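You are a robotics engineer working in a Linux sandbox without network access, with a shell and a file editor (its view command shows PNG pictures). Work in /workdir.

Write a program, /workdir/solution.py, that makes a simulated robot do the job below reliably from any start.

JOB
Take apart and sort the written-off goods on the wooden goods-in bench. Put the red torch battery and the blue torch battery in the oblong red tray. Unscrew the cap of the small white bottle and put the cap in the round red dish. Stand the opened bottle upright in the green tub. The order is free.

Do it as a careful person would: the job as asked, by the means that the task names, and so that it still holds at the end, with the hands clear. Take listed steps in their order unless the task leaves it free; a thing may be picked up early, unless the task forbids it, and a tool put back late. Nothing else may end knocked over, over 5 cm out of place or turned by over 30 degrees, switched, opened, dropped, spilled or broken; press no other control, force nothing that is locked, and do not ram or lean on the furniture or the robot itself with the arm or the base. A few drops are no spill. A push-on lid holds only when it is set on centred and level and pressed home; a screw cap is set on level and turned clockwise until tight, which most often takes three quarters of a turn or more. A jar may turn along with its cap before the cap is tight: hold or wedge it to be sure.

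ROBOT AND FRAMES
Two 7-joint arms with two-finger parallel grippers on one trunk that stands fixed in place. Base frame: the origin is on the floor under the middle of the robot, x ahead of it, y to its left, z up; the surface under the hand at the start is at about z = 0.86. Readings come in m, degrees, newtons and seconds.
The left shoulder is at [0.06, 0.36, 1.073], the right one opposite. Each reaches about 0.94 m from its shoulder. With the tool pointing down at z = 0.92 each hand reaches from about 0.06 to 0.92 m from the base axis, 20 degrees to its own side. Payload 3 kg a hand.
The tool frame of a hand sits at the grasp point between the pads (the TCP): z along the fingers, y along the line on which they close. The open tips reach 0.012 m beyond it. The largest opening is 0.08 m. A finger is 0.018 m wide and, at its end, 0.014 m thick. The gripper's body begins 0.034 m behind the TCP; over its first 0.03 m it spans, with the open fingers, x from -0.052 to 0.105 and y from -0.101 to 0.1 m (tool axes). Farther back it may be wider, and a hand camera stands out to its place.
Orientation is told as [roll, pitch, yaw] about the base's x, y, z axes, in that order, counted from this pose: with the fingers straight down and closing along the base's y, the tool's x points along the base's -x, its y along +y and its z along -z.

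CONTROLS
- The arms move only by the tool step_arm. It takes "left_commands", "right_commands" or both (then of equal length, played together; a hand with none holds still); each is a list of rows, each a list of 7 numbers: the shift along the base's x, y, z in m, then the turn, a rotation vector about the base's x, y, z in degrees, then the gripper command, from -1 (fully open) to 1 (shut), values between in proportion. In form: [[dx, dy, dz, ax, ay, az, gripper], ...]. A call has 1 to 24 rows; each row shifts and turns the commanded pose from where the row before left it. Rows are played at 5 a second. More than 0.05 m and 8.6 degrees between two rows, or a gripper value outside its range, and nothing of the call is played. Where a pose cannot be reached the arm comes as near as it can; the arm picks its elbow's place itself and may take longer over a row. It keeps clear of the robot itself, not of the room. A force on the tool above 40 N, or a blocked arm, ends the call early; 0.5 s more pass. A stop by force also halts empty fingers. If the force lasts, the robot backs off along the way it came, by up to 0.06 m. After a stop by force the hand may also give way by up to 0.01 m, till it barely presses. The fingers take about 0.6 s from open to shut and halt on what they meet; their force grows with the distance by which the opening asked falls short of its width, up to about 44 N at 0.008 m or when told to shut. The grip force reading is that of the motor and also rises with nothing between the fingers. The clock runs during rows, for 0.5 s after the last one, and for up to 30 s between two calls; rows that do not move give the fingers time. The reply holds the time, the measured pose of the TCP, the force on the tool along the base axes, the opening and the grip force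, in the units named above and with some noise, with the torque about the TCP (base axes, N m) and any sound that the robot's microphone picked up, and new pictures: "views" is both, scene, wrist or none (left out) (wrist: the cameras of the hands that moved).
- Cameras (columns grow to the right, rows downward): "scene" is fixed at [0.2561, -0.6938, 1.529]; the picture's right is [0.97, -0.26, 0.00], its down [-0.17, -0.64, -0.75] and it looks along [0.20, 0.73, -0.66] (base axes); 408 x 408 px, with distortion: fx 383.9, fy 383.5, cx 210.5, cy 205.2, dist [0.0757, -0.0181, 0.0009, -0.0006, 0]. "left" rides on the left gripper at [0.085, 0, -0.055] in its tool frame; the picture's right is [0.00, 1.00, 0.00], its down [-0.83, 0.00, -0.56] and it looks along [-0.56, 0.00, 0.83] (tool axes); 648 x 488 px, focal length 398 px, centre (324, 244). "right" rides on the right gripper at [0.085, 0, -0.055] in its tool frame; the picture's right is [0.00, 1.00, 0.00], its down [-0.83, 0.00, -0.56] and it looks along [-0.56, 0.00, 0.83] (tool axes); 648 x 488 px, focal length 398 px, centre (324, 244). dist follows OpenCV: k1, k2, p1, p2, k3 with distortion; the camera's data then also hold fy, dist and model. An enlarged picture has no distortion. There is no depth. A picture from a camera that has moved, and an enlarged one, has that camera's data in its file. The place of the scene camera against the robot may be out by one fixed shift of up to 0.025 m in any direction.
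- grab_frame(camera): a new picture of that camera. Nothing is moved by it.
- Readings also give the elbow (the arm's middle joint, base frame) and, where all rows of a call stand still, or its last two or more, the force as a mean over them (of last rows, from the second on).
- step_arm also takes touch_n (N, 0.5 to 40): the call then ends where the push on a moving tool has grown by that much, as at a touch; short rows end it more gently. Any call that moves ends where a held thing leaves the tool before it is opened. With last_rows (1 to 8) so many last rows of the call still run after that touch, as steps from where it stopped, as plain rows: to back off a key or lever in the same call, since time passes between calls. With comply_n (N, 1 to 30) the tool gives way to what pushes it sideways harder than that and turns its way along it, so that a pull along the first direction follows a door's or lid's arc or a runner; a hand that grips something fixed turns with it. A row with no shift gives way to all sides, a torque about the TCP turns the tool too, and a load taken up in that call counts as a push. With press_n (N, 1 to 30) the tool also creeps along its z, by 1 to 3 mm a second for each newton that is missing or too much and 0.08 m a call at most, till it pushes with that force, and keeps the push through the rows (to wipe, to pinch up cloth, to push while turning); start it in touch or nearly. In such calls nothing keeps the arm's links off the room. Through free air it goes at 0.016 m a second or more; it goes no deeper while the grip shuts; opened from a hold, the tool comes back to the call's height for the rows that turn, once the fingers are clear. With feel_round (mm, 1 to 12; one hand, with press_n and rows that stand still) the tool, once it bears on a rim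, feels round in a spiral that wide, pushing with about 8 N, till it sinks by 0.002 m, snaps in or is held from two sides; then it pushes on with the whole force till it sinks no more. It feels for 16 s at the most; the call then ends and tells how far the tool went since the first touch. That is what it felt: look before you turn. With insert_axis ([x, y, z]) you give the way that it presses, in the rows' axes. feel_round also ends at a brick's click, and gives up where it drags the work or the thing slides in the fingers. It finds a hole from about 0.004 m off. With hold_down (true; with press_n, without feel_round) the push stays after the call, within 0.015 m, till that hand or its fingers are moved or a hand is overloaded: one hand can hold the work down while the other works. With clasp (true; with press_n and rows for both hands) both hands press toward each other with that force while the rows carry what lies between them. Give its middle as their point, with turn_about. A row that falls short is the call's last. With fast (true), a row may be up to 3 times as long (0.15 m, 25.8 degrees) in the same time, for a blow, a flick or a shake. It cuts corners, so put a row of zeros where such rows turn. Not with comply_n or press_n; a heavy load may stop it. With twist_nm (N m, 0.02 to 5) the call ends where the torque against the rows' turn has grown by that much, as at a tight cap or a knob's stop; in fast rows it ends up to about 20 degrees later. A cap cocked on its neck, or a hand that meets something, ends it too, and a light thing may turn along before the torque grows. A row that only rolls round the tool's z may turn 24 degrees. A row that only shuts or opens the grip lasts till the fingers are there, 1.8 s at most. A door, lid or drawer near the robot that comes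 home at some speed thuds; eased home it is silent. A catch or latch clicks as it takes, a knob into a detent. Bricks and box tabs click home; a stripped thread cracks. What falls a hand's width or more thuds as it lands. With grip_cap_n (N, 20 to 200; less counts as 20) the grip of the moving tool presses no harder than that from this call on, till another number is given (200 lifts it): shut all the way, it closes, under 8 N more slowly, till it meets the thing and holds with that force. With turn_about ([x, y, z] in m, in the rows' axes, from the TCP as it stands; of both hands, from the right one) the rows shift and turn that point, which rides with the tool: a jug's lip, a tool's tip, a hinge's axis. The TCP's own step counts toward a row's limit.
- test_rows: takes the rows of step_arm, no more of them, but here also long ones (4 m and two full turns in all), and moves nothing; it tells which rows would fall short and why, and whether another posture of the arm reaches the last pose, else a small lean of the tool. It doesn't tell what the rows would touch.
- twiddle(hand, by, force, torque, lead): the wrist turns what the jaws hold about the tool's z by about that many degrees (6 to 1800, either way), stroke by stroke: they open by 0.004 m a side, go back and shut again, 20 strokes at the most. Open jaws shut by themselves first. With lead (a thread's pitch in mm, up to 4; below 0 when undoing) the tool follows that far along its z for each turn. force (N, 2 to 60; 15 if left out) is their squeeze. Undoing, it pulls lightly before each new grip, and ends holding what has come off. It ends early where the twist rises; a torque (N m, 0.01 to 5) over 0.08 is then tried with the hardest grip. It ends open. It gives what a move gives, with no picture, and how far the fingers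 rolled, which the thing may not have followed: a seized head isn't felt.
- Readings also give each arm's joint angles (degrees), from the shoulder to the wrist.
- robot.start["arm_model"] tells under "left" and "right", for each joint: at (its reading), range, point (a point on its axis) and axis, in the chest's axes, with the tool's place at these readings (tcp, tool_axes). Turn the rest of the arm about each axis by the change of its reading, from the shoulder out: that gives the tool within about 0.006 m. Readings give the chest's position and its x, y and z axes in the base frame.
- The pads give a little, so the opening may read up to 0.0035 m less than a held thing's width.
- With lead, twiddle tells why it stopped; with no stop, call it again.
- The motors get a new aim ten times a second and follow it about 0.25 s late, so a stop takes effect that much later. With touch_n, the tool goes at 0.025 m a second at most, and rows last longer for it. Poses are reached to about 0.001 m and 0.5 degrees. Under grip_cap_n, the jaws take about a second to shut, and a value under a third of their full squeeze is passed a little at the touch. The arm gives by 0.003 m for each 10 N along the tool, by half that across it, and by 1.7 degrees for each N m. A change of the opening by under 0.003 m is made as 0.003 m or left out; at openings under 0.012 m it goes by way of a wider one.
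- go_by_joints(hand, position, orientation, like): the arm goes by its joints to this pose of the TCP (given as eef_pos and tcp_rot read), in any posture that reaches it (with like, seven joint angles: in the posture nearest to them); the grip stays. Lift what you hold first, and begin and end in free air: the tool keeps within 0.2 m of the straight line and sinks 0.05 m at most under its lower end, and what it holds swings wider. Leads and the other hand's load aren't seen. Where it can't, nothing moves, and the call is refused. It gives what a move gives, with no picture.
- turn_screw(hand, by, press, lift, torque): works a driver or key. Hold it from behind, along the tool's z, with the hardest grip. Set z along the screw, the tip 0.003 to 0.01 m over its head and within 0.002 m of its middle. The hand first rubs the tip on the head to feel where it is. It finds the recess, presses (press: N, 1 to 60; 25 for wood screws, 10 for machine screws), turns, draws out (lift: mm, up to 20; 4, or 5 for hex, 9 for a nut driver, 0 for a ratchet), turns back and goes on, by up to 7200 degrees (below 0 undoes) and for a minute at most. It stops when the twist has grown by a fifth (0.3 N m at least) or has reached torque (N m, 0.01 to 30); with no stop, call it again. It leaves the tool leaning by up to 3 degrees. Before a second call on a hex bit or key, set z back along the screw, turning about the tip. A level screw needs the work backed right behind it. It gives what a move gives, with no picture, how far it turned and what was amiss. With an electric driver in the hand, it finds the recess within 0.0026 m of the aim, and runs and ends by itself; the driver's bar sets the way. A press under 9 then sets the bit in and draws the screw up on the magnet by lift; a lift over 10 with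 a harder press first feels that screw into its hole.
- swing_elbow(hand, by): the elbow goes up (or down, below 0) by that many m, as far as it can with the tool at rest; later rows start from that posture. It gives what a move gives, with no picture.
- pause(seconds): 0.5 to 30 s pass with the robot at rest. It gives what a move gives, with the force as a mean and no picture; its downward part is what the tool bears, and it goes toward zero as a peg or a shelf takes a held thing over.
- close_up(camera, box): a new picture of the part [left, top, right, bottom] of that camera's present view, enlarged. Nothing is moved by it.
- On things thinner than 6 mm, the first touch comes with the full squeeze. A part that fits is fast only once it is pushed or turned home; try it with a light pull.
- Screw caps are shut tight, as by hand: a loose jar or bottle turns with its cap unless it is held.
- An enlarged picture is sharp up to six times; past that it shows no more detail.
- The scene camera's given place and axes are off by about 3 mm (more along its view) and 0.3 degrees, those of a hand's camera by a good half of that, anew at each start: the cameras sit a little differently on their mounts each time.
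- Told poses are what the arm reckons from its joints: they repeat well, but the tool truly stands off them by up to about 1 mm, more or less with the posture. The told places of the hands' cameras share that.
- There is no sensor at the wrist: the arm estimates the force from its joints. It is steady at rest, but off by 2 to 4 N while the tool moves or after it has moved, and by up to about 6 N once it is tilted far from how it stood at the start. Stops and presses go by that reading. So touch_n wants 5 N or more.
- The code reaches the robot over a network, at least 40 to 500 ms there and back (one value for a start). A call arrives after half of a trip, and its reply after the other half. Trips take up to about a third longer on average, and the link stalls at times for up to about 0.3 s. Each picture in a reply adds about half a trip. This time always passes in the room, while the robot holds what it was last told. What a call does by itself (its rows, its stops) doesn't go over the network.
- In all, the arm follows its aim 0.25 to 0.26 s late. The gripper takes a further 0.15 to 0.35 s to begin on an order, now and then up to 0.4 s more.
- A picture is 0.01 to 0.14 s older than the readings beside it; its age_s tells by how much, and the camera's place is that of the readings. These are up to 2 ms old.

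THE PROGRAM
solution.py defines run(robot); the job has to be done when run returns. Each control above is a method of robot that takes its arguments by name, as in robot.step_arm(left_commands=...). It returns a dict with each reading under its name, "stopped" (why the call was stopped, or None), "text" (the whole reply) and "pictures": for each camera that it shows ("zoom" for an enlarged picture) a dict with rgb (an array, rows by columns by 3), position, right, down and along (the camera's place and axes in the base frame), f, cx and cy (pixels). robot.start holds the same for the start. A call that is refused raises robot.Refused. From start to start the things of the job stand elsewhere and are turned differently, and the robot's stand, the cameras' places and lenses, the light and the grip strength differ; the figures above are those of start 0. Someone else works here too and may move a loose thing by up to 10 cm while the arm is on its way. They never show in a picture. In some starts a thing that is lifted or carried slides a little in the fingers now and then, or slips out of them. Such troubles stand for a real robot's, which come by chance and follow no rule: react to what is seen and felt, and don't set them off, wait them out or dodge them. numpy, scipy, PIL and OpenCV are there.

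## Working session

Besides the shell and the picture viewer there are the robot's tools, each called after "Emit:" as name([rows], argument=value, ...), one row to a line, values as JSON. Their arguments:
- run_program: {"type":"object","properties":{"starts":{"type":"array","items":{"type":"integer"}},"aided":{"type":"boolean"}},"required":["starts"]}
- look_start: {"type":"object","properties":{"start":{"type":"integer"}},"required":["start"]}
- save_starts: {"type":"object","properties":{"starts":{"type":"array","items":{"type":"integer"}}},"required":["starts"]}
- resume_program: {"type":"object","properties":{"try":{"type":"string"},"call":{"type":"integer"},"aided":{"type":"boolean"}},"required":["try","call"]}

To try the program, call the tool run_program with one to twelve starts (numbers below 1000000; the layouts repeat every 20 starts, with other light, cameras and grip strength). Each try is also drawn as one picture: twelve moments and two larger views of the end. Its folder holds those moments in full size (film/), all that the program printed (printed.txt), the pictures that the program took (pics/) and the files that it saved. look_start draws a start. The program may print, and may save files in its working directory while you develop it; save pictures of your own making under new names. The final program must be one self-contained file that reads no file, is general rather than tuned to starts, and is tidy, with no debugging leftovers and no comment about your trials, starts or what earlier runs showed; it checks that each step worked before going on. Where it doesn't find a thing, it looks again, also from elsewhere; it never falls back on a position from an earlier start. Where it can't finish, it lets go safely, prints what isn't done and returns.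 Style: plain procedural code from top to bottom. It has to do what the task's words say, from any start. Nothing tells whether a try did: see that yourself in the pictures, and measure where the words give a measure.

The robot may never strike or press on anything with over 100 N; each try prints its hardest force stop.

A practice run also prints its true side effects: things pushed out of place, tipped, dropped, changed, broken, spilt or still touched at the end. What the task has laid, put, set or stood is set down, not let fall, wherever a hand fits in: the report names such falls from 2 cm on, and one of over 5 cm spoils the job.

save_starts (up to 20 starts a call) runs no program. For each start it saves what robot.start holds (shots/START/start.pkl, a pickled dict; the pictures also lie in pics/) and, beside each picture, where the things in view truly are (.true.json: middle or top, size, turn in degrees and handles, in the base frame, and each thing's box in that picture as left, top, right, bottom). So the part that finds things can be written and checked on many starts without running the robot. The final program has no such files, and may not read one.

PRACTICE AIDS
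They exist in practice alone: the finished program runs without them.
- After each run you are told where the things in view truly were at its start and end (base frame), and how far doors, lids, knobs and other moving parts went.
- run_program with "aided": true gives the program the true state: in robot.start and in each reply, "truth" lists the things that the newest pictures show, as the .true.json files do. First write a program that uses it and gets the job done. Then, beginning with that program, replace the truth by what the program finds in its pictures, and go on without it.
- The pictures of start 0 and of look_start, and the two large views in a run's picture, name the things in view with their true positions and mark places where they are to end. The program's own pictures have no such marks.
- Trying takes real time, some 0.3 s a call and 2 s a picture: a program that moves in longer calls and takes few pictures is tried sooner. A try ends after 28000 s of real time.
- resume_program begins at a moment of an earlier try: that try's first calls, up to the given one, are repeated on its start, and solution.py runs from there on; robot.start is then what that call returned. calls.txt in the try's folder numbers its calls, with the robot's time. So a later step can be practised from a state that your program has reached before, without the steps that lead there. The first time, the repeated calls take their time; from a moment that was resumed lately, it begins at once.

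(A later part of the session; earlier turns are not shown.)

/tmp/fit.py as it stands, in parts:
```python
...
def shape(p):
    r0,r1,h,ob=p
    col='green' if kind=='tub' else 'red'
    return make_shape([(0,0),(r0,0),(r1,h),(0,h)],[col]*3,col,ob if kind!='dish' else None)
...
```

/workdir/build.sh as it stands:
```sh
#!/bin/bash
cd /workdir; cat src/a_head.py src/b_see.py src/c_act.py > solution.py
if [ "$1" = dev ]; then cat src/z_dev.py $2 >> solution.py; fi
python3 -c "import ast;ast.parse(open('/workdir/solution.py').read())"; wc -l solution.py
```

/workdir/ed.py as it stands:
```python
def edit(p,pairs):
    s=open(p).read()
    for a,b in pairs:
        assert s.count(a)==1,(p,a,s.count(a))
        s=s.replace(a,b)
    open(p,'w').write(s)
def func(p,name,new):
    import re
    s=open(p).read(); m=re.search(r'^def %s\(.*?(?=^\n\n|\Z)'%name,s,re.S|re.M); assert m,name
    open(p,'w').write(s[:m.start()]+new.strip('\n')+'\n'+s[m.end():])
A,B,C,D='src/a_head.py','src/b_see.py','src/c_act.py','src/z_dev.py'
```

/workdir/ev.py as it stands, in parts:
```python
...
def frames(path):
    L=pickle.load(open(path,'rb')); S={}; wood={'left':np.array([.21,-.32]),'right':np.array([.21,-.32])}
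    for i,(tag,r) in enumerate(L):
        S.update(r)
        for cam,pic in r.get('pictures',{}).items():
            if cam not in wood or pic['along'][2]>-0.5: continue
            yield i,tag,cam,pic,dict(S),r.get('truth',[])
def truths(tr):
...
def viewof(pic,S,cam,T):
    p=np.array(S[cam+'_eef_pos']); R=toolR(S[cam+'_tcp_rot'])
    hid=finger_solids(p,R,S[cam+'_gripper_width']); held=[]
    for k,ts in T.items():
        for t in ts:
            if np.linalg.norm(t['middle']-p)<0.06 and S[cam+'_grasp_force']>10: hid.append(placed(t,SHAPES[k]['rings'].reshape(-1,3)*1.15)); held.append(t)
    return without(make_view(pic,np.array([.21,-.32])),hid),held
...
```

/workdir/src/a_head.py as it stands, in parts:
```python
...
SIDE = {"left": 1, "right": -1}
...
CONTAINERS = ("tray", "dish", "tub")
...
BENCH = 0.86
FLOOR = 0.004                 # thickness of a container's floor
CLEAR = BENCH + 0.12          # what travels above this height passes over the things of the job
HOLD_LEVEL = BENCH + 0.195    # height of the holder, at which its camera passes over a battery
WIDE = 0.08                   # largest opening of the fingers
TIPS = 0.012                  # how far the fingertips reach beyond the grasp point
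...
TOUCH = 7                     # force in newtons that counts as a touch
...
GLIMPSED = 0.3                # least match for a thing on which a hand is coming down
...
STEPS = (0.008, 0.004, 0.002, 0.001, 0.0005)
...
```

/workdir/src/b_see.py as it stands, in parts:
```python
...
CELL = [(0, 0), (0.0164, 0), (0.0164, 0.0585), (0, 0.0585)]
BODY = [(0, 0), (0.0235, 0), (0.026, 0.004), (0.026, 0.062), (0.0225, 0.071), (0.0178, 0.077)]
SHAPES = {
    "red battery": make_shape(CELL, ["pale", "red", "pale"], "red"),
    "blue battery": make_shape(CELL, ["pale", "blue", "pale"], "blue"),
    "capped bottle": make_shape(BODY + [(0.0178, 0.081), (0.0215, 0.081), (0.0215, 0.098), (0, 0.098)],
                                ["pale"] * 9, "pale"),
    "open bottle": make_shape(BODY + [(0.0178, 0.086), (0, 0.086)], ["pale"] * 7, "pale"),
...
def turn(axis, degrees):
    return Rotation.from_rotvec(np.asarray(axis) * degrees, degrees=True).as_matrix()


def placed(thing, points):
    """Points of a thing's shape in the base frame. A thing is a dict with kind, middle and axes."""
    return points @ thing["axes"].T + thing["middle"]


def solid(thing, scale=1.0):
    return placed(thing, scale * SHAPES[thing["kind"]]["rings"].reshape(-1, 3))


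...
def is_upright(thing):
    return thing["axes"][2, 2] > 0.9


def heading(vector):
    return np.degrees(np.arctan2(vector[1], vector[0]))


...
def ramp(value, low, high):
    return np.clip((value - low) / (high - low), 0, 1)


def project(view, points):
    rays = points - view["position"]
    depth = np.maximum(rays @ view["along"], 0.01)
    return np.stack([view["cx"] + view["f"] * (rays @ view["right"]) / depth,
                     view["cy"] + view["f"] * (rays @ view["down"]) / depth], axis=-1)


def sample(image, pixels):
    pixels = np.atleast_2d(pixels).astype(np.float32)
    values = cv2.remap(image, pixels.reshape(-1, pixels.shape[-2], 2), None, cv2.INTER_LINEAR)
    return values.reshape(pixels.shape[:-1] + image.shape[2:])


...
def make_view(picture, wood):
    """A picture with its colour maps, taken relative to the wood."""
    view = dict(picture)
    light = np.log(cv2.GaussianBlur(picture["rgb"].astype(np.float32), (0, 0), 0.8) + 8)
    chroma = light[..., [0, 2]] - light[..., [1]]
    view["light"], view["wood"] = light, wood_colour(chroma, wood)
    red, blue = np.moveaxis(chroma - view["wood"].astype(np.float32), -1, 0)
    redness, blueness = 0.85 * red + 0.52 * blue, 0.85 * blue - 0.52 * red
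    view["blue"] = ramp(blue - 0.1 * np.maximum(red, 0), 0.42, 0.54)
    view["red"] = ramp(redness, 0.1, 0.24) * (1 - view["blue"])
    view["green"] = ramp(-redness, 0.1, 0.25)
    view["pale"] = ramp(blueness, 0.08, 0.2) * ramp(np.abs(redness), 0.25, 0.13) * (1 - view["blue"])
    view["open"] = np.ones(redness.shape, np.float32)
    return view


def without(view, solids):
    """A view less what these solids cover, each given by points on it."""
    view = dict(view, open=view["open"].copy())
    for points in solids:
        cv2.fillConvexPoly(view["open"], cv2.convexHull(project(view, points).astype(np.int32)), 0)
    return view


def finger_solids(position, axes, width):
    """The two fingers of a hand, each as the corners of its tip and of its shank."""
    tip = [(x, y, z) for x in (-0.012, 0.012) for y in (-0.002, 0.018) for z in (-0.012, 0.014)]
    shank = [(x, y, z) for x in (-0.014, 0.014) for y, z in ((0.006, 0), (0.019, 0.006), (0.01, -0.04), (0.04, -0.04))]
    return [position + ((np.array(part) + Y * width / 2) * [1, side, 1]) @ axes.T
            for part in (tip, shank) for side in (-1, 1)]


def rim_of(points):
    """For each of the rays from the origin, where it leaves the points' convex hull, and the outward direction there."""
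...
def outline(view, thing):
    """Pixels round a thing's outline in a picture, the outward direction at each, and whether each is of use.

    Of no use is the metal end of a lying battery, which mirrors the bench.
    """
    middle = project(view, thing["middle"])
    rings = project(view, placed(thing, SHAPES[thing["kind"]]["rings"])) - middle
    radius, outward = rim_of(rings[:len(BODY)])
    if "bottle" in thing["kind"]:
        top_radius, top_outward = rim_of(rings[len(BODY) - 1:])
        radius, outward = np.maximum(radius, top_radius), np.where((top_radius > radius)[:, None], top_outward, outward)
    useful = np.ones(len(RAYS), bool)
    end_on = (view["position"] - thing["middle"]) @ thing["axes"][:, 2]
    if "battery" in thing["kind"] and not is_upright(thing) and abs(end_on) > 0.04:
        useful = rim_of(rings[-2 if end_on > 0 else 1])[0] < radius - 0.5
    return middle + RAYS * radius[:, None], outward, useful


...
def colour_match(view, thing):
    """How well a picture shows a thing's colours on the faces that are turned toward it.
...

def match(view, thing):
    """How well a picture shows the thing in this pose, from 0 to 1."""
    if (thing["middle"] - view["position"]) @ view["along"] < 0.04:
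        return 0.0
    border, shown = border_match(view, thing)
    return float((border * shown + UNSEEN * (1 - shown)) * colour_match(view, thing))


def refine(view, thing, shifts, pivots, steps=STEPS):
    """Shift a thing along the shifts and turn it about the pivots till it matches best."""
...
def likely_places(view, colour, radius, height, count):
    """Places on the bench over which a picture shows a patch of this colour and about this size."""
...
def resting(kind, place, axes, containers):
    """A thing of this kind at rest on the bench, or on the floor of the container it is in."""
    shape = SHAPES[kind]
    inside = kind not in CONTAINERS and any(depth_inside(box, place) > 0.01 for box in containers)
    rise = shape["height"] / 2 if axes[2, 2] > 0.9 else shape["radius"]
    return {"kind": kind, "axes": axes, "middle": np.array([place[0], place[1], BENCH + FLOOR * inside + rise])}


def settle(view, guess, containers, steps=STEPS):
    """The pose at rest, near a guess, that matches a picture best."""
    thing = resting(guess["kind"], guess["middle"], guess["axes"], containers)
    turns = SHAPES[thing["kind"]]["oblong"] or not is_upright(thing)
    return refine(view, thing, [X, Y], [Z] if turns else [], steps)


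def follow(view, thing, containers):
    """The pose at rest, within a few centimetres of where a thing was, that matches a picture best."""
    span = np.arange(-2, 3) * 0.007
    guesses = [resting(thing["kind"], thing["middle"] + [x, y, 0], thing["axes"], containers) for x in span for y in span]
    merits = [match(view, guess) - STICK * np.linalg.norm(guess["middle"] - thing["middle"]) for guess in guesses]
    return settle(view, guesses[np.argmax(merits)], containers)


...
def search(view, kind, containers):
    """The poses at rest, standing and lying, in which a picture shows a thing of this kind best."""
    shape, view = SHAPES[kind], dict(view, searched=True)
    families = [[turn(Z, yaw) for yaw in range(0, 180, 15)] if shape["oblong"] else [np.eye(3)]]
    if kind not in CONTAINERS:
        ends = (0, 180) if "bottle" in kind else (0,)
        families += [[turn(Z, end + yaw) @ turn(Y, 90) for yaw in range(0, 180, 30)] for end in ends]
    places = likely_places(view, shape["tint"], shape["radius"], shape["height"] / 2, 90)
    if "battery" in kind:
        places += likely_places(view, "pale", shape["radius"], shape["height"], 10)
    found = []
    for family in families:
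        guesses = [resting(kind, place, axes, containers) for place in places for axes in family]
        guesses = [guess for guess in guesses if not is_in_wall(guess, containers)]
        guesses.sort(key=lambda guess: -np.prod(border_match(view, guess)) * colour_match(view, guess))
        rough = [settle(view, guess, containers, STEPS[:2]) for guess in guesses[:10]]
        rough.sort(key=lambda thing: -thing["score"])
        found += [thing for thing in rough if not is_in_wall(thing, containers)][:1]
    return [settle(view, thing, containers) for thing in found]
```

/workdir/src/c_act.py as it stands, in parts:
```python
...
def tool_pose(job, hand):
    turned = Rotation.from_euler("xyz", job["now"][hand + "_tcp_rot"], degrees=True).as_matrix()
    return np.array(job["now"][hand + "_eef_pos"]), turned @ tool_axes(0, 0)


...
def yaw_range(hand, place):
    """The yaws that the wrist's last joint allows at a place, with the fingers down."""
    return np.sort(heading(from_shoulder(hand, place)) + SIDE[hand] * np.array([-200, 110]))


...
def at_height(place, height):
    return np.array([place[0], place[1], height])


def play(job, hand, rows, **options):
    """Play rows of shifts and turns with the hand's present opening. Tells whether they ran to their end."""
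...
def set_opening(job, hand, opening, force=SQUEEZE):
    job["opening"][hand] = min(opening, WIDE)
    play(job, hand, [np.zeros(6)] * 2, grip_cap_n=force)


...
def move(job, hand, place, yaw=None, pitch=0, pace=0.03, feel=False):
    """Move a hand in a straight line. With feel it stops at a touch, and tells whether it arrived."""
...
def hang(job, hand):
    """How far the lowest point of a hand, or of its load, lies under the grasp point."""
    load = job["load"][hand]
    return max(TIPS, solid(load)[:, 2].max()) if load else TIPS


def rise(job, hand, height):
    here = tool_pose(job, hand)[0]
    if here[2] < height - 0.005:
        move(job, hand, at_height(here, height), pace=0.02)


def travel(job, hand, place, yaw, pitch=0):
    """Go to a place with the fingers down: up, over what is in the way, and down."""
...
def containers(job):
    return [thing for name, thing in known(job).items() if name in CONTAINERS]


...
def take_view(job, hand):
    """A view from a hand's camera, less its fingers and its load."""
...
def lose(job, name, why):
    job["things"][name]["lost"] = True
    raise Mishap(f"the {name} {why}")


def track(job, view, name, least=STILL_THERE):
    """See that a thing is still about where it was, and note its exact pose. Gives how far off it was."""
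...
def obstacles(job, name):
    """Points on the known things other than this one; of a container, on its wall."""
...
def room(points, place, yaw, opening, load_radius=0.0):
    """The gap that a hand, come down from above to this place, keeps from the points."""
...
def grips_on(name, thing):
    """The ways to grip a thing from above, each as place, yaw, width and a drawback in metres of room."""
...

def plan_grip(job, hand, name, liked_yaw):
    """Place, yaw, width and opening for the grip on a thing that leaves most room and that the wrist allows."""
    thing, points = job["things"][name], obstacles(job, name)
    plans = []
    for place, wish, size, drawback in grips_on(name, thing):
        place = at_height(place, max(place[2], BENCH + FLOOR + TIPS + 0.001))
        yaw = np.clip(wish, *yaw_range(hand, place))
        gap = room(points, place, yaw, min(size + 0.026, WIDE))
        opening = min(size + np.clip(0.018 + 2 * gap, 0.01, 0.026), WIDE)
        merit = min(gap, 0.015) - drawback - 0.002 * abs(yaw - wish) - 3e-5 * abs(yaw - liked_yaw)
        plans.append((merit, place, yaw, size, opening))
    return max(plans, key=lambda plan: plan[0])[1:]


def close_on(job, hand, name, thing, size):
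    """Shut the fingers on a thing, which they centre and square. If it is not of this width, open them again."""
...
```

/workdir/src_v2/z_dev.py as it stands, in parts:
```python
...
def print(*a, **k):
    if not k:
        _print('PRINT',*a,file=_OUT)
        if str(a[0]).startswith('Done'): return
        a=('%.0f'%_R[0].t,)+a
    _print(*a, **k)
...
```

View /workdir/v/m.png

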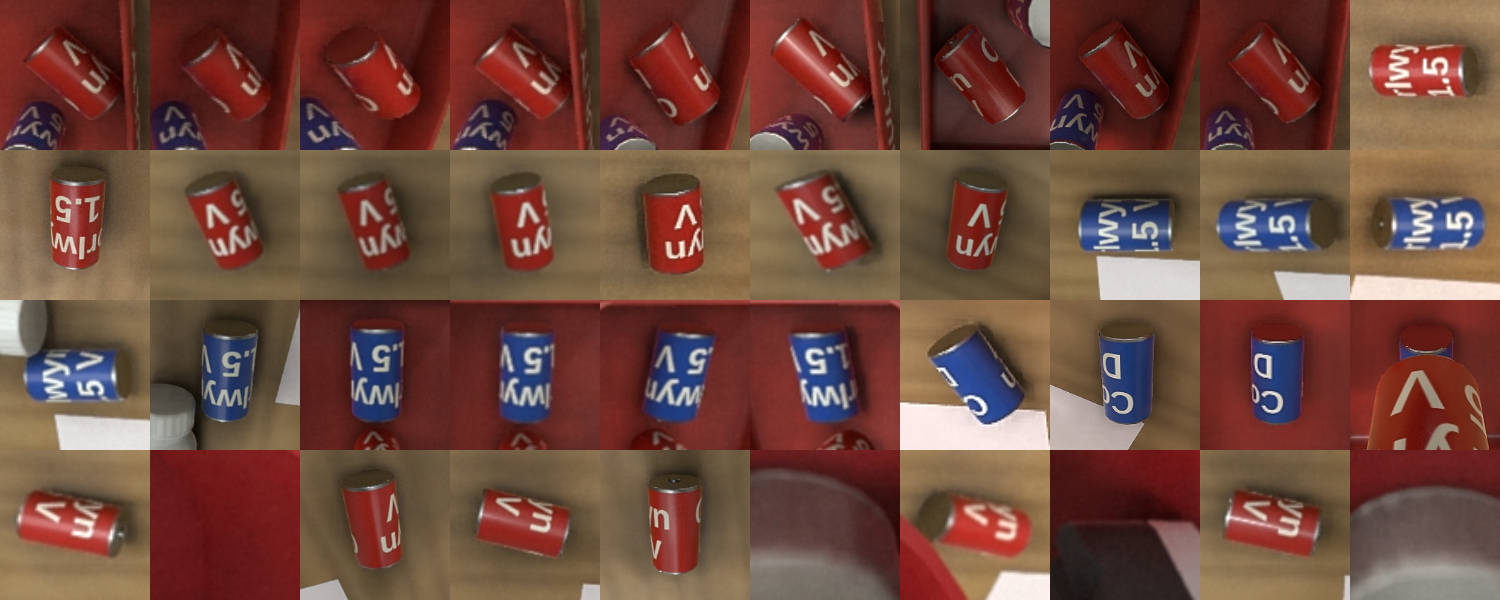

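```bash
cd /workdir && python3 - <<'E'
from ed import *
edit(B,[
('''    view["open"] = np.ones(redness.shape, np.float32)
''','''    around = cv2.morphologyEx(redness, cv2.MORPH_CLOSE, cv2.getStructuringElement(cv2.MORPH_ELLIPSE, (11, 11)))
    view["print"] = ramp(around - redness, 0.25, 0.45) * ramp(around, 0.4, 0.6) * (1 - view["blue"])
    view["open"] = np.ones(redness.shape, np.float32)
'''),
('''def finger_solids(''','''def past_walls(view, thing, containers):
    """A view less those parts of the containers' walls that stand between the camera and a thing."""
    panels = []
    for box in containers if thing["kind"] not in CONTAINERS else []:
        foot, rim = placed(box, SHAPES[box["kind"]]["rings"][1:3])
        corners = np.stack([foot, rim, np.roll(rim, 1, axis=0), np.roll(foot, 1, axis=0)], axis=1)
        normals = np.cross(corners[:, 3] - foot, rim - foot)
        sides = [((point - foot) * normals).sum(axis=1) for point in (view["position"], thing["middle"])]
        panels += list(corners[sides[0] * sides[1] < 0])
    return without(view, panels)


def finger_solids('''),
('''    Of no use is the metal end of a lying battery, which mirrors the bench.
''','''    Of no use is the metal end of a lying battery, which mirrors the bench. The side of a cap in a container
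    takes on that colour, so there only its top counts.
'''),
('''    radius, outward = rim_of(rings[:len(BODY)])
''','''    if thing["kind"] == "cap" and thing.get("inside") and is_upright(thing):
        middle, rings = middle + rings[-1, 0], rings[-2:] - rings[-1, 0]
    radius, outward = rim_of(rings[:len(BODY)])
'''),
('''    return {"kind": kind, "axes": axes, "middle": np.array([place[0], place[1], BENCH + FLOOR * inside + rise])}''',
 '''    return {"kind": kind, "axes": axes, "inside": inside, "middle": np.array([*place[:2], BENCH + FLOOR * inside + rise])}'''),
('''    return refine(view, thing, [X, Y], [Z] if turns else [], steps)''','''    return refine(past_walls(view, thing, containers), thing, [X, Y], [Z] if turns else [], steps)'''),
('''    merits = [match(view, guess)''','''    clear = past_walls(view, thing, containers)
    merits = [match(clear, guess)'''),
('''def match(view, thing):''','''def print_match(view, thing):
    """How well a picture shows the lettering that tells a lying red battery from the red containers."""
    if thing["kind"] != "red battery" or is_upright(thing) or not view.get("searched"):
        return 1.0
    spots = placed(thing, LETTERS)
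    return ramp(sample(view["print"], project(view, spots)).mean(), 0.005, 0.04)


def match(view, thing):'''),
('''* colour_match(view, thing))
''','''* colour_match(view, thing) * print_match(view, thing))
'''),
('''BODY = [(0, 0)''','''LETTERS = np.mgrid[-0.01:0.01:9j, -0.01:0.01:9j, -0.022:0.022:15j].reshape(3, -1).T
BODY = [(0, 0)'''),
('''    if "battery" in kind:
        places += likely_places(view, "pale", shape["radius"], shape["height"], 10)
''','''    if "battery" in kind:
        places += likely_places(view, "pale", shape["radius"], shape["height"], 10)
    if kind == "red battery":
        view["lettered"] = ramp(cv2.GaussianBlur(view["print"], (0, 0), 10), 0, 0.06)
        places += likely_places(view, "lettered", shape["radius"], shape["radius"], 15)
'''),
('''* colour_match(view, guess))
        rough''','''* colour_match(view, guess) * print_match(view, guess))
        rough'''),
])
E
cat > /tmp/r1.py <<'E'
import os
os.environ['OMP_NUM_THREADS']='1'; os.environ['OPENBLAS_NUM_THREADS']='1'
exec(open('ev.py').read().split("if __name__")[0])
from multiprocessing import Pool
J=[]
for run in ('011_start7','010_start13','009_start10'):
    got=[]
    for i,tag,cam,pic,S,tr in frames(f'runs/{run}/log.pkl'):
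        T=truths(tr)
        for t in T.get('red battery',[]):
            if is_upright(t) or t['middle'][2]>0.9 or pic['position'][2]<1.0: continue
            if all(np.linalg.norm(np.r_[pic['position'],t['middle']*3]-g)>0.04 for g in got):
                got.append(np.r_[pic['position'],t['middle']*3]); J.append((run,i,tag,cam,pic,S,T,t))
def one(k):
    run,i,tag,cam,pic,S,T,t=J[k]
    view,held=viewof(pic,S,cam,T); C=[T[c][0] for c in CONTAINERS if c in T]
    g=max((settle(view,dict(t,axes=turn(Z,a)@t['axes']),C,STEPS[2:]) for a in range(0,180,15)),key=lambda g:g['score'])
    oth=[solid(dict(o,kind='blue battery'),1.1) for o in T['red battery'] if o is not t]
    t0=time.time(); cs=search(without(view,oth),'red battery',C)
    e=lambda c:round(1000*np.linalg.norm((c['middle']-t['middle'])[:2]))
    pm=sample(view['print'],project(view,placed(g,LETTERS))).mean()
    return '%s %d z%.2f near: %.2f e%d L%d print %.3f | '%(run[4:],i,pic['position'][2],g['score'],e(g),heading(g['axes'][:,2])%180,pm)+' '.join('%s %.2f e%d'%('U' if is_upright(c) else 'L%d'%(heading(c['axes'][:,2])%180),c['score'],e(c)) for c in cs)+' %.1fs'%(time.time()-t0)
with Pool(2) as p: print('\n'.join(p.map(one,range(len(J)),1)))
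E
python3 /tmp/r1.py
```

```text
start7 135 z1.27 near: 0.66 e2 L45 print 0.203 | U 0.09 e17 L45 0.66 e2 0.3s
start7 138 z1.34 near: 0.65 e3 L45 print 0.153 | U 0.08 e7 L45 0.65 e3 0.3s
start7 142 z1.34 near: 0.36 e0 L0 print 0.000 | U 0.59 e577 L0 0.00 e617 0.3s
start7 146 z1.28 near: 0.64 e1 L43 print 0.113 | U 0.69 e556 L49 0.61 e0 0.3s
start7 150 z1.29 near: 0.50 e2 L43 print 0.073 | U 0.69 e560 L29 0.47 e25 0.3s
start7 154 z1.31 near: 0.66 e5 L69 print 0.162 | U 0.35 e14 L57 0.61 e3 0.3s
start7 158 z1.32 near: 0.36 e0 L0 print 0.000 | U 0.64 e598 L0 0.00 e626 0.3s
start7 162 z1.27 near: 0.67 e2 L45 print 0.078 | U 0.15 e5 L45 0.67 e5 0.3s
start7 166 z1.27 near: 0.36 e0 L0 print 0.000 | U 0.68 e577 L99 0.12 e951 0.4s
start7 171 z1.06 near: 0.49 e6 L121 print 0.011 | U 0.40 e17 L64 0.53 e21 0.3s
start7 174 z1.27 near: 0.69 e2 L45 print 0.133 | U 0.10 e13 L43 0.68 e2 0.3s
start7 211 z1.06 near: 0.70 e2 L42 print 0.049 | U 0.21 e306 L41 0.70 e2 0.3s
start7 236 z1.06 near: 0.63 e2 L42 print 0.071 | U 0.44 e23 L44 0.62 e1 0.4s
start7 315 z1.06 near: 0.67 e3 L43 print 0.157 | U 0.30 e105 L43 0.67 e3 0.3s
start7 416 z1.20 near: 0.68 e3 L44 print 0.130 | U 0.12 e6 L44 0.68 e3 0.3s
start7 420 z1.20 near: 0.36 e0 L0 print 0.000 | U 0.72 e581 L83 0.30 e948 0.4s
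start7 423 z1.20 near: 0.36 e0 L0 print 0.000 | U 0.50 e1012 L0 0.00 e911 0.5s
start13 132 z1.27 near: 0.84 e3 L90 print 0.268 | U 0.19 e12 L90 0.84 e3 0.3s
start13 136 z1.06 near: 0.80 e5 L88 print 0.129 | U 0.42 e293 L89 0.80 e6 0.5s
start13 148 z1.27 near: 0.84 e3 L90 print 0.254 | U 0.20 e14 L91 0.84 e3 0.3s
start13 244 z1.20 near: 0.62 e3 L91 print 0.156 | U 0.47 e12 L87 0.61 e3 0.3s
start13 248 z1.20 near: 0.36 e0 L0 print 0.000 | U 0.72 e310 L105 0.34 e697 0.5s
start13 251 z1.20 near: 0.36 e0 L0 print 0.000 | U 0.51 e784 L89 0.02 e743 0.5s
start10 219 z1.27 near: 0.78 e3 L17 print 0.321 | U 0.16 e8 L16 0.78 e3 0.3s
start10 222 z1.33 near: 0.81 e5 L16 print 0.311 | U 0.50 e331 L16 0.81 e5 0.4s
start10 226 z1.34 near: 0.63 e2 L15 print 0.132 | U 0.55 e365 L19 0.64 e1 0.5s
start10 230 z1.29 near: 0.83 e5 L18 print 0.301 | U 0.70 e340 L17 0.83 e5 0.4s
start10 234 z1.28 near: 0.83 e1 L16 print 0.252 | U 0.53 e347 L16 0.83 e1 0.4s
start10 238 z1.32 near: 0.78 e5 L13 print 0.252 | U 0.10 e20 L13 0.78 e4 0.4s
start10 242 z1.32 near: 0.36 e0 L0 print 0.000 | U 0.66 e387 L90 0.60 e937 0.4s
start10 246 z1.27 near: 0.36 e0 L0 print 0.000 | U 0.01 e169 L0 0.00 e145 0.3s
start10 250 z1.27 near: 0.36 e0 L0 print 0.000 | U 0.37 e732 L89 0.25 e737 0.5s
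start10 255 z1.06 near: 0.79 e4 L15 print 0.208 | U 0.25 e9 L14 0.79 e4 0.5s
start10 453 z1.20 near: 0.36 e0 L0 print 0.000 | U 0.72 e365 L59 0.34 e736 0.4s
start10 456 z1.20 near: 0.36 e0 L0 print 0.000 | U 0.50 e821 L0 0.06 e759 0.5s
```

```bash
cd /workdir && python3 - <<'E'
from ed import *
func(C,'plan_grip','''
def plan_grip(job, hand, name, liked_yaw):
    """The grip on a thing that leaves most room and that the wrist allows: place, yaw, size, opening and gap."""
    thing, points = job["things"][name], obstacles(job, name)
    plans = []
    for place, wish, size, drawback in grips_on(name, thing):
        place = at_height(place, max(place[2], BENCH + FLOOR + TIPS + 0.001))
        yaw = np.clip(wish, *yaw_range(hand, place))
        gap = room(points, place, yaw, min(size + 0.026, WIDE))
        plans.append({"place": place, "yaw": yaw, "size": size, "gap": gap,
                      "opening": min(size + np.clip(0.018 + 2 * gap, 0.01, 0.026), WIDE),
                      "merit": min(gap, 0.015) - drawback - 0.002 * abs(yaw - wish) - 3e-5 * abs(yaw - liked_yaw)})
    return max(plans, key=lambda plan: plan["merit"])
''')
func(C,'pick','''
def roll_free(job, hand, bottle):
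    """Roll the lying bottle a little way out of a tight place, under the tips of the shut fingers."""
    shape = SHAPES[bottle["kind"]]
    belly = placed(bottle, (0.033 - shape["height"] / 2) * Z)
    across, points = np.cross(bottle["axes"][:, 2], Z), obstacles(job, "bottle")
    way = max((across, -across), key=lambda way: np.linalg.norm(points - belly - 0.02 * way, axis=1).min())
    start = belly - 0.008 * way + (shape["radius"] + TIPS) * Z
    set_opening(job, hand, 0)
    move(job, hand, start + 0.01 * Z)
    move(job, hand, start - 0.006 * Z, pace=0.002, feel=True)
    play(job, hand, [np.zeros(6)] * 3 + [[*0.003 * way, 0, 0, 0]] * 12 + [np.zeros(6)] * 2, press_n=TOUCH)


def pick(job, hand, name):
    """Grip a thing from above, looking at it again and again on the way down, and lift it."""
    top = solid(job["things"][name])[:, 2].max()
    grip = plan_grip(job, hand, name, -90 * SIDE[hand] * (job["mishaps"][name] // 2 % 2))
    travel(job, hand, at_height(grip["place"], HOVER), grip["yaw"])
    for height in (max(top + 0.03, BENCH + 0.08), None):
        track(job, take_view(job, hand), name, GLIMPSED)
        thing, grip = job["things"][name], plan_grip(job, hand, name, grip["yaw"])
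        job["opening"][hand] = grip["opening"]
        move(job, hand, at_height(grip["place"], tool_pose(job, hand)[0][2]), grip["yaw"])
        if not height and name == "bottle" and not is_upright(thing) and grip["gap"] < -0.002:
            roll_free(job, hand, thing)
            lose(job, name, "had to be rolled out of a tight place")
        if not move(job, hand, at_height(grip["place"], height or grip["place"][2]), grip["yaw"], pace=0.005, feel=True):
            lose(job, name, "could not be reached without touching something")
    if colour_match(past_walls(take_view(job, hand), thing, containers(job)), thing) < 0.6:
        lose(job, name, "is no longer between the fingers")
    job["things"][name] = dict(thing, lost=True)
    close_on(job, hand, name, thing, grip["size"])
    rise(job, hand, CLEAR + hang(job, hand))
''')
edit(A,[('HOLD_LEVEL =','HOVER = BENCH + 0.21          # height from which a hand comes down on a thing\nHOLD_LEVEL =')])
E
cat > /tmp/r2.py <<'E'
exec(open('ev.py').read().split("if __name__")[0])
for run,kind,idx in (('011_start0','blue battery',(111,115,119)),('011_start0','cap',(78,82)),('011_start1','cap',(43,103)),('010_start3','blue battery',(129,))):
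    for i,tag,cam,pic,S,tr in frames(f'runs/{run}/log.pkl'):
        if i not in idx: continue
        T=truths(tr); view,held=viewof(pic,S,cam,T); C=[T[c][0] for c in CONTAINERS if c in T]
        t=min(T[kind],key=lambda t:np.linalg.norm(t['middle']-S[cam+'_eef_pos']))
        g=follow(view,dict(t,middle=t['middle']+[.003,-.003,0]),C)
        print(run,i,kind,'%.2f'%g['score'],((g['middle']-t['middle'])*1000).round(),'col %.2f'%colour_match(past_walls(view,t,C),t),[('U' if is_upright(c) else 'L',round(c['score'],2),round(1000*np.linalg.norm((c['middle']-t['middle'])[:2]))) for c in search(view,kind,C)])
E
python3 /tmp/r2.py; python3 bm.py setA.pkl 2 "red battery,blue battery,cap,open bottle"
```

```text
011_start0 111 blue battery 0.43 [-1.  2.  0.] col 1.00 [('U', 0.21, 1), ('L', 0.14, 10)]
011_start0 115 blue battery 0.53 [-2.  3.  0.] col 1.00 [('U', 0.47, 1), ('L', 0.34, 5)]
011_start0 119 blue battery 0.54 [ -4. -13.   0.] col 1.00 [('U', 0.51, 11), ('L', 0.48, 22)]
011_start0 78 cap 0.74 [-1.  0. -1.] col 1.00 [('U', 0.74, 0), ('L', 0.69, 5)]
011_start0 82 cap 0.75 [ 0.  1. -1.] col 1.00 [('U', 0.75, 1), ('L', 0.56, 10)]
011_start1 43 cap 0.93 [ 0.  0. -1.] col 1.00 [('U', 0.93, 0), ('L', 0.84, 2)]
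011_start1 103 cap 0.97 [ 1.  1. -1.] col 1.00 [('U', 0.97, 1), ('L', 0.57, 141)]
010_start3 129 blue battery 0.41 [ 1. -2.  0.] col 1.00 [('U', 0.17, 4), ('L', 0.08, 6)]
red battery n 17 med 0.78 e90 4.8 t 0.4 
   low [(0.57, 113), (0.62, 123), (0.7, 74), (0.73, 58), (0.73, 88), (0.75, 76), (0.75, 93), (0.75, 99)] 
   false [(0.58, 141), (0.55, 15), (0.47, 71), (0.43, 134), (0.41, 98), (0.41, 69), (0.41, 57), (0.41, 39)]
blue battery n 13 med 0.80 e90 4.9 t 0.2 
   low [(0.49, 140), (0.67, 18), (0.76, 112), (0.77, 88), (0.78, 125), (0.8, 74), (0.8, 130), (0.88, 58)] 
   false [(0.5, 140), (0.42, 134), (0.17, 35), (0.02, 89), (0.01, 141), (0.01, 131), (0.01, 124), (0.01, 93)]
cap n 4 med 0.96 e90 5.5 t 0.3 
   low [(0.91, 74), (0.95, 15), (0.98, 14), (0.98, 71)] 
   false [(0.66, 68), (0.65, 88), (0.62, 38), (0.59, 112), (0.59, 99), (0.59, 54), (0.58, 130), (0.58, 125)]
open bottle n 4 med 0.68 e90 3.8 t 0.7 
   low [(0.59, 99), (0.66, 112), (0.7, 113), (0.93, 88)] 
   false [(0.65, 99), (0.65, 40), (0.6, 68), (0.59, 12), (0.54, 141), (0.53, 35), (0.53, 32), (0.52, 75)]
```

```bash
cd /workdir && python3 - <<'E'
from ed import *
func(C,'pick','''
def aim(job, hand, name, liked_yaw):
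    """Look at a thing, and bring the hand right over it with the fingers set for the grip. Gives that grip."""
    track(job, take_view(job, hand), name, GLIMPSED)
    grip = plan_grip(job, hand, name, liked_yaw)
    job["opening"][hand] = grip["opening"]
    move(job, hand, at_height(grip["place"], tool_pose(job, hand)[0][2]), grip["yaw"])
    return grip


def come_down(job, hand, name, place):
    if not move(job, hand, place, pace=0.005, feel=True):
        lose(job, name, "could not be reached without touching something")


def pick(job, hand, name):
    """Grip a thing from above, looking at it again and again on the way down, and lift it."""
    grip = plan_grip(job, hand, name, -90 * SIDE[hand] * (job["mishaps"][name] // 2 % 2))
    travel(job, hand, at_height(grip["place"], HOVER), grip["yaw"])
    grip = aim(job, hand, name, grip["yaw"])
    come_down(job, hand, name, at_height(grip["place"], max(solid(job["things"][name])[:, 2].max() + 0.03, BENCH + 0.08)))
    grip = aim(job, hand, name, grip["yaw"])
    thing = job["things"][name]
    if name == "bottle" and not is_upright(thing) and grip["gap"] < -0.002:
        roll_free(job, hand, thing)
        lose(job, name, "had to be rolled out of a tight place")
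    come_down(job, hand, name, grip["place"])
    if colour_match(past_walls(take_view(job, hand), thing, containers(job)), thing) < 0.6:
        lose(job, name, "is no longer between the fingers")
    job["things"][name] = dict(thing, lost=True)
    close_on(job, hand, name, thing, grip["size"])
    rise(job, hand, CLEAR + hang(job, hand))
''')
E
cat > t_s.py <<'E'
_SCEN={0:('cap','at',-0.09,0.0,0.16),1:('cap','at',0.0,0.012,0.16),2:('bottle','at',-0.08,0.14,0.12,0,15),7:('red battery','at',-0.03,0.0,0.1,30,30),9:('capped',0.06,-0.08,0.08,-60,-25),12:('bottle','at',0.0,0.0,0.075,0,45)}
E
cat t_base.py t_s.py > /tmp/t.py; ./build.sh dev /tmp/t.py
```

```text
1139 solution.py
```

Emit:
run_program(starts=[0,1,2,7,9,12], aided=true)

```text
start 0: the program ran to its end; ended at 321 s after 178 calls; force stops 0; side effects: none; picture: runs/012_start0/film.png
truly, at the start (base frame, m): torch battery middle [0.37, 0.05, 0.89], turned 180.0 degrees; faulty goods tray top [0.43, 0.25, 0.864], turned -180.0 degrees; torch battery middle [0.49, 0.06, 0.89], turned 180.0 degrees; pill bottle middle [0.47, -0.1, 0.908], turned -180.0 degrees; ball dish top [0.45, -0.3, 0.864], turned 180.0 degrees; food waste tub top [0.62, -0.3, 0.863], turned -180.0 degrees; lid middle [0.47, -0.1, 0.95], turned 180.0 degrees; ball dish middle [0.45, -0.3, 0.878], turned 180.0 degrees; food waste tub middle [0.62, -0.3, 0.89], turned -180.0 degrees; faulty goods tray middle [0.43, 0.25, 0.882], turned -180.0 degrees; rubber stamp middle [0.7, -0.15, 0.899], turned -90.0 degrees; delivery note middle [0.65, 0.04, 0.86], turned -94.0 degrees; empty carton middle [0.7, 0.42, 0.95], turned -87.0 degrees
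truly, at the end (base frame, m): torch battery middle [0.384, 0.251, 0.894], turned -179.0 degrees; faulty goods tray top [0.43, 0.25, 0.864], turned -180.0 degrees; torch battery middle [0.446, 0.25, 0.894], turned -180.0 degrees; pill bottle middle [0.621, -0.301, 0.912], turned -165.0 degrees; ball dish top [0.45, -0.3, 0.864], turned -180.0 degrees; food waste tub top [0.62, -0.3, 0.863], turned 180.0 degrees; lid middle [0.451, -0.301, 0.873], turned -8.0 degrees; ball dish middle [0.45, -0.3, 0.878], turned -180.0 degrees; faulty goods tray middle [0.43, 0.25, 0.882], turned -180.0 degrees
truly, parts that move: can press ram slides from 0 (shut) to 105 (open) mm: 0 at the start, 0 to 0 on the way, 0 at the end
0 scenario ('cap', 'at', -0.09, 0.0, 0.16)
99 Mishap: the cap slipped out of the right hand.

start 1: the program ran to its end; ended at 296 s after 177 calls; force stops 0; side effects: none; picture: runs/012_start1/film.png
truly, at the start (base frame, m): torch battery middle [0.37, 0.0, 0.89], turned 180.0 degrees; faulty goods tray top [0.43, 0.2, 0.864], turned 180.0 degrees; torch battery middle [0.49, 0.01, 0.89], turned 180.0 degrees; pill bottle middle [0.47, -0.15, 0.908], turned 180.0 degrees; ball dish top [0.45, -0.35, 0.864], turned 180.0 degrees; food waste tub top [0.62, -0.35, 0.863], turned 180.0 degrees; lid middle [0.47, -0.15, 0.95], turned 180.0 degrees; ball dish middle [0.45, -0.35, 0.878], turned 180.0 degrees; food waste tub middle [0.62, -0.35, 0.89], turned 180.0 degrees; delivery note middle [0.65, -0.01, 0.86], turned -94.0 degrees; rubber stamp middle [0.7, -0.2, 0.899], turned -90.0 degrees; faulty goods tray middle [0.43, 0.2, 0.882], turned 180.0 degrees; empty carton middle [0.7, 0.37, 0.95], turned -87.0 degrees
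truly, at the end (base frame, m): torch battery middle [0.383, 0.198, 0.894], turned -180.0 degrees; faulty goods tray top [0.43, 0.2, 0.864], turned 180.0 degrees; torch battery middle [0.444, 0.199, 0.894], turned 180.0 degrees; pill bottle middle [0.619, -0.351, 0.912], turned -165.0 degrees; ball dish top [0.451, -0.339, 0.864], turned 178.0 degrees; food waste tub top [0.62, -0.35, 0.863], turned 180.0 degrees; lid middle [0.447, -0.338, 0.873], turned 12.0 degrees; ball dish middle [0.451, -0.339, 0.878], turned 178.0 degrees; faulty goods tray middle [0.43, 0.2, 0.882], turned 180.0 degrees
truly, parts that move: can press ram slides from 0 (shut) to 105 (open) mm: 0 at the start, 0 to 0 on the way, 0 at the end
0 scenario ('cap', 'at', 0.0, 0.012, 0.16)
95 Mishap: the cap slipped out of the right hand.

start 2: the program ran to its end; ended at 414 s after 225 calls; force stops 0; side effects: none; picture: runs/012_start2/film.png
truly, at the start (base frame, m): torch battery middle [0.37, 0.05, 0.89], turned 180.0 degrees; faulty goods tray top [0.43, 0.25, 0.864], turned 180.0 degrees; torch battery middle [0.49, 0.06, 0.89], turned 180.0 degrees; pill bottle middle [0.47, -0.1, 0.908], turned 180.0 degrees; ball dish top [0.45, -0.3, 0.864], turned 180.0 degrees; food waste tub top [0.62, -0.3, 0.863], turned 180.0 degrees; food waste tub middle [0.62, -0.3, 0.89], turned 180.0 degrees; delivery note middle [0.65, 0.04, 0.86], turned -94.0 degrees; lid middle [0.47, -0.1, 0.95], turned 180.0 degrees; ball dish middle [0.45, -0.3, 0.878], turned 180.0 degrees; can press ram middle [0.669, -0.65, 1.091], slid to 0.0 (shut 0.0, open 0.105); faulty goods tray middle [0.43, 0.25, 0.882], turned 180.0 degrees; rubber stamp middle [0.7, -0.15, 0.899],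 turned -90.0 degrees; can press lever middle [0.765, -0.674, 1.202], turned to 0.0 degrees (shut 0.0, open 135.0); empty carton middle [0.7, 0.42, 0.95], turned -87.0 degrees
truly, at the end (base frame, m): torch battery middle [0.382, 0.252, 0.894], turned 177.0 degrees; faulty goods tray top [0.43, 0.25, 0.864], turned 180.0 degrees; torch battery middle [0.445, 0.25, 0.894], turned 180.0 degrees; pill bottle middle [0.618, -0.302, 0.912], turned -39.0 degrees; ball dish top [0.45, -0.3, 0.864], turned 180.0 degrees; food waste tub top [0.62, -0.3, 0.863], turned 180.0 degrees; lid middle [0.448, -0.301, 0.873], turned 0.0 degrees; ball dish middle [0.45, -0.3, 0.878], turned 180.0 degrees; faulty goods tray middle [0.43, 0.25, 0.882], turned 180.0 degrees; can press ram middle [0.669, -0.65, 1.091], slid to 0.0 (shut 0.0, open 0.105)
truly, parts that move: can press ram slides from 0 (shut) to 105 (open) mm: 0 at the start, 0 to 0 on the way, 0 at the end; can press lever turns from 0 (shut) to 135 (open) degrees: 0 at the start, 0 to 0 on the way, 0 at the end
0 scenario ('bottle', 'at', -0.08, 0.14, 0.12, 0, 15)
149 Mishap: the bottle slipped out of the right hand.
275 Mishap: the blue battery slipped out of the left hand.
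344 Mishap: the red battery is not where it was expected.

start 7: the program ran to its end; ended at 851 s after 506 calls; force stops 0; side effects: cell red was dropped, not set down; torch battery was let fall 9 cm into its place; picture: runs/012_start7/film.png
truly, at the start (base frame, m): torch battery middle [0.47, 0.1, 0.89], turned 180.0 degrees; faulty goods tray top [0.53, 0.3, 0.864], turned -180.0 degrees; torch battery middle [0.59, 0.11, 0.89], turned 180.0 degrees; pill bottle middle [0.57, -0.05, 0.908], turned -180.0 degrees; ball dish top [0.55, -0.25, 0.864], turned 180.0 degrees; food waste tub top [0.72, -0.25, 0.863], turned -180.0 degrees; faulty goods tray middle [0.53, 0.3, 0.882], turned -180.0 degrees; ball dish middle [0.55, -0.25, 0.878], turned 180.0 degrees; lid middle [0.57, -0.05, 0.95], turned 180.0 degrees; food waste tub middle [0.72, -0.25, 0.89], turned -180.0 degrees; can press ram middle [0.769, -0.6, 1.091], slid to 0.0 (shut 0.0, open 0.105); empty carton middle [0.8, 0.47, 0.95], turned -87.0 degrees; delivery note middle [0.75, 0.09, 0.86], turned -94.0 degrees
truly, at the end (base frame, m): torch battery middle [0.505, 0.338, 0.881], turned 127.0 degrees; faulty goods tray top [0.528, 0.307, 0.864], turned 177.0 degrees; torch battery middle [0.555, 0.294, 0.894], turned 178.0 degrees; pill bottle middle [0.722, -0.25, 0.912], turned -164.0 degrees; ball dish top [0.55, -0.25, 0.864], turned 180.0 degrees; faulty goods tray middle [0.528, 0.307, 0.882], turned 177.0 degrees
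truly, parts that move: can press ram slides from 0 (shut) to 105 (open) mm: 0 at the start, 0 to 0 on the way, 0 at the end; can press lever turns from 0 (shut) to 135 (open) degrees: 0 at the start, 0 to 0 on the way, 0 at the end
0 scenario ('red battery', 'at', -0.03, 0.0, 0.1, 30, 30)
236 Mishap: the red battery slipped out of the left hand.
309 Mishap: the red battery could not be reached without touching something.
386 Mishap: the red battery could not be reached without touching something.
464 Mishap: the red battery could not be reached without touching something.
541 Mishap: the red battery could not be reached without touching something.
617 Mishap: the red battery could not be reached without touching something.
696 Mishap: the red battery could not be reached without touching something.
776 Mishap: the red battery could not be reached without touching something.
851 Not done: the red battery into the tray.

start 9: the program ran to its end; ended at 98 s after 77 calls; force stops 0; side effects: pill bottle tipped; pill bottle was dropped, not set down; picture: runs/012_start9/film.png
truly, at the start (base frame, m): torch battery middle [0.42, 0.05, 0.89], turned 180.0 degrees; faulty goods tray top [0.48, 0.25, 0.864], turned -180.0 degrees; torch battery middle [0.54, 0.06, 0.89], turned 180.0 degrees; pill bottle middle [0.52, -0.1, 0.908], turned -180.0 degrees; ball dish top [0.5, -0.3, 0.864], turned 180.0 degrees; food waste tub top [0.67, -0.3, 0.863], turned -180.0 degrees; lid middle [0.52, -0.1, 0.95], turned 180.0 degrees; ball dish middle [0.5, -0.3, 0.878], turned 180.0 degrees; food waste tub middle [0.67, -0.3, 0.89], turned -180.0 degrees; rubber stamp middle [0.75, -0.15, 0.899], turned -90.0 degrees; faulty goods tray middle [0.48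, 0.25, 0.882], turned -180.0 degrees; delivery note middle [0.7, 0.04, 0.86], turned -94.0 degrees; empty carton middle [0.75, 0.42, 0.95], turned -87.0 degrees; can press ram middle [0.719, -0.65, 1.091], slid to 0.0 (shut 0.0, open 0.105)
truly, at the end (base frame, m): torch battery middle [0.42, 0.05, 0.89], turned 180.0 degrees; faulty goods tray top [0.48, 0.25, 0.864], turned -180.0 degrees; torch battery middle [0.54, 0.06, 0.89], turned 180.0 degrees; pill bottle middle [0.655, -0.084, 0.886], turned 29.0 degrees; ball dish middle [0.5, -0.3, 0.878], turned 180.0 degrees; food waste tub middle [0.674, -0.305, 0.89], turned -179.0 degrees; can press ram middle [0.719, -0.65, 1.091], slid to 0.0 (shut 0.0, open 0.105); rubber stamp middle [0.75, -0.15, 0.899], turned -90.0 degrees; lid middle [0.634, -0.047, 0.886], turned 29.0 degrees; can press lever middle [0.815, -0.673, 1.202], turned to 0.0 degrees (shut 0.0, open 135.0); faulty goods tray middle [0.48, 0.25, 0.882], turned -180.0 degrees
truly, parts that move: can press ram slides from 0 (shut) to 105 (open) mm: 0 at the start, 0 to 0 on the way, 0 at the end; can press lever turns from 0 (shut) to 135 (open) degrees: 0 at the start, 0 to 0 on the way, 0 at the end
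Mishap: the right hand did not get to [ 0.519 -0.401  1.175].
71 Mishap: the right hand did not get to [ 0.519 -0.401  1.175].
72 Mishap: the right hand did not get to [ 0.519 -0.401  1.175].
72 Mishap: the right hand did not get to [ 0.519 -0.401  1.175].
73 Mishap: the right hand did not get to [ 0.519 -0.401  1.175].
74 Mishap: the right hand did not get to [ 0.519 -0.401  1.175].
75 Mishap: the right hand did not get to [ 0.519 -0.401  1.175].
76 Mishap: the right hand did not get to [ 0.519 -0.401  1.175].
76 Mishap: the right hand did not get to [ 0.519 -0.401  1.175].
77 Mishap: the right hand did not get to [ 0.519 -0.401  1.175].
78 Mishap: the right hand did not get to [ 0.519 -0.401  1.175].
79 Mishap: the right hand did not get to [ 0.519 -0.401  1.175].
80 Mishap: the right hand did not get to [ 0.519 -0.401  1.175].
81 Mishap: the right hand did not get to [ 0.519 -0.401  1.175].
81 Mishap: the right hand did not get to [ 0.519 -0.401  1.175].
82 Mishap: the right hand did not get to [ 0.519 -0.401  1.175].
83 Mishap: the right hand did not get to [ 0.519 -0.401  1.175].
84 Mishap: the right hand did not get to [ 0.519 -0.401  1.175].
85 Mishap: the right hand did not get to [ 0.519 -0.401  1.175].
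85 Mishap: the right hand did not get to [ 0.519 -0.401  1.175].
86 Mishap: the right hand did not get to [ 0.519 -0.401  1.175].
87 Mishap: the right hand did not get to [ 0.519 -0.401  1.175].
88 Mishap: the right hand did not get to [ 0.519 -0.401  1.175].
89 Mishap: the right hand did not get to [ 0.519 -0.401  1.175].
89 Mishap: the right hand did not get to [ 0.519 -0.401  1.175].
90 Mishap: the right hand did not get to [ 0.519 -0.401  1.175].
91 Mishap: the right hand did not get to [ 0.519 -0.401  1.175].
92 Mishap: the right hand did not get to [ 0.519 -0.401  1.175].
93 Mishap: the right hand did not get to [ 0.519 -0.401  1.175].
93 Mishap: the right hand did not get to [ 0.519 -0.401  1.175].
94 Mishap: the right hand did not get to [ 0.519 -0.401  1.175].
95 Mishap: the right hand did not get to [ 0.519 -0.401  1.175].
96 Mishap: the right hand did not get to [ 0.519 -0.401  1.175].
97 Mishap: the right hand did not get to [ 0.519 -0.401  1.175].
98 Mishap: the right hand did not get to [ 0.519 -0.401  1.175].
98 Mishap: the right hand did not get to [ 0.519 -0.401  1.175].
98 Not done: the bottle into the tub.
98 Not done: the cap into the dish.
98 Not done: the blue battery into the tray.
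98 Not done: the red battery into the tray.

start 12: the program ran to its end; ended at 335 s after 193 calls; force stops 4, the hardest at 57 N; side effects: none; picture: runs/012_start12/film.png
truly, at the start (base frame, m): torch battery middle [0.47, 0.2, 0.89], turned 180.0 degrees; faulty goods tray top [0.53, 0.4, 0.864], turned 180.0 degrees; torch battery middle [0.59, 0.21, 0.89], turned 180.0 degrees; pill bottle middle [0.57, 0.05, 0.908], turned 180.0 degrees; ball dish top [0.55, -0.15, 0.864], turned 180.0 degrees; food waste tub top [0.72, -0.15, 0.863], turned 180.0 degrees; faulty goods tray middle [0.53, 0.4, 0.882], turned 180.0 degrees; lid middle [0.57, 0.05, 0.95], turned 180.0 degrees; ball dish middle [0.55, -0.15, 0.878], turned 180.0 degrees; food waste tub middle [0.72, -0.15, 0.89], turned 180.0 degrees; rubber stamp middle [0.8, 0.0, 0.899], turned -90.0 degrees; delivery note middle [0.75, 0.19, 0.86], turned -94.0 degrees; can press ram middle [0.769, -0.5, 1.091], slid to 0.0 (shut 0.0, open 0.105)
truly, at the end (base frame, m): torch battery middle [0.486, 0.402, 0.894], turned 179.0 degrees; faulty goods tray top [0.53, 0.4, 0.864], turned 180.0 degrees; torch battery middle [0.546, 0.4, 0.894], turned -180.0 degrees; pill bottle middle [0.563, 0.052, 0.908], turned -165.0 degrees; ball dish top [0.55, -0.149, 0.864], turned 179.0 degrees; faulty goods tray middle [0.53, 0.4, 0.882], turned 180.0 degrees
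truly, parts that move: can press ram slides from 0 (shut) to 105 (open) mm: 0 at the start, 0 to 0 on the way, 0 at the end
0 scenario ('bottle', 'at', 0.0, 0.0, 0.075, 0, 45)
37 Mishap: the bottle slipped out of the right hand.
162 Mishap: the left hand did not get to [0.567 0.115 1.055].
165 Mishap: the left hand did not get to [0.561 0.137 1.055].
168 Mishap: the left hand did not get to [0.555 0.152 1.056].
170 Mishap: the left hand did not get to [0.549 0.167 1.056].
182 Mishap: the right hand did not get to [ 0.713 -0.15   1.071].
183 Mishap: the right hand did not get to [ 0.713 -0.15   1.071].
184 Mishap: the right hand did not get to [ 0.713 -0.15   1.071].
275 Mishap: the red battery slipped out of the left hand.
335 Not done: the bottle into the tub.
```

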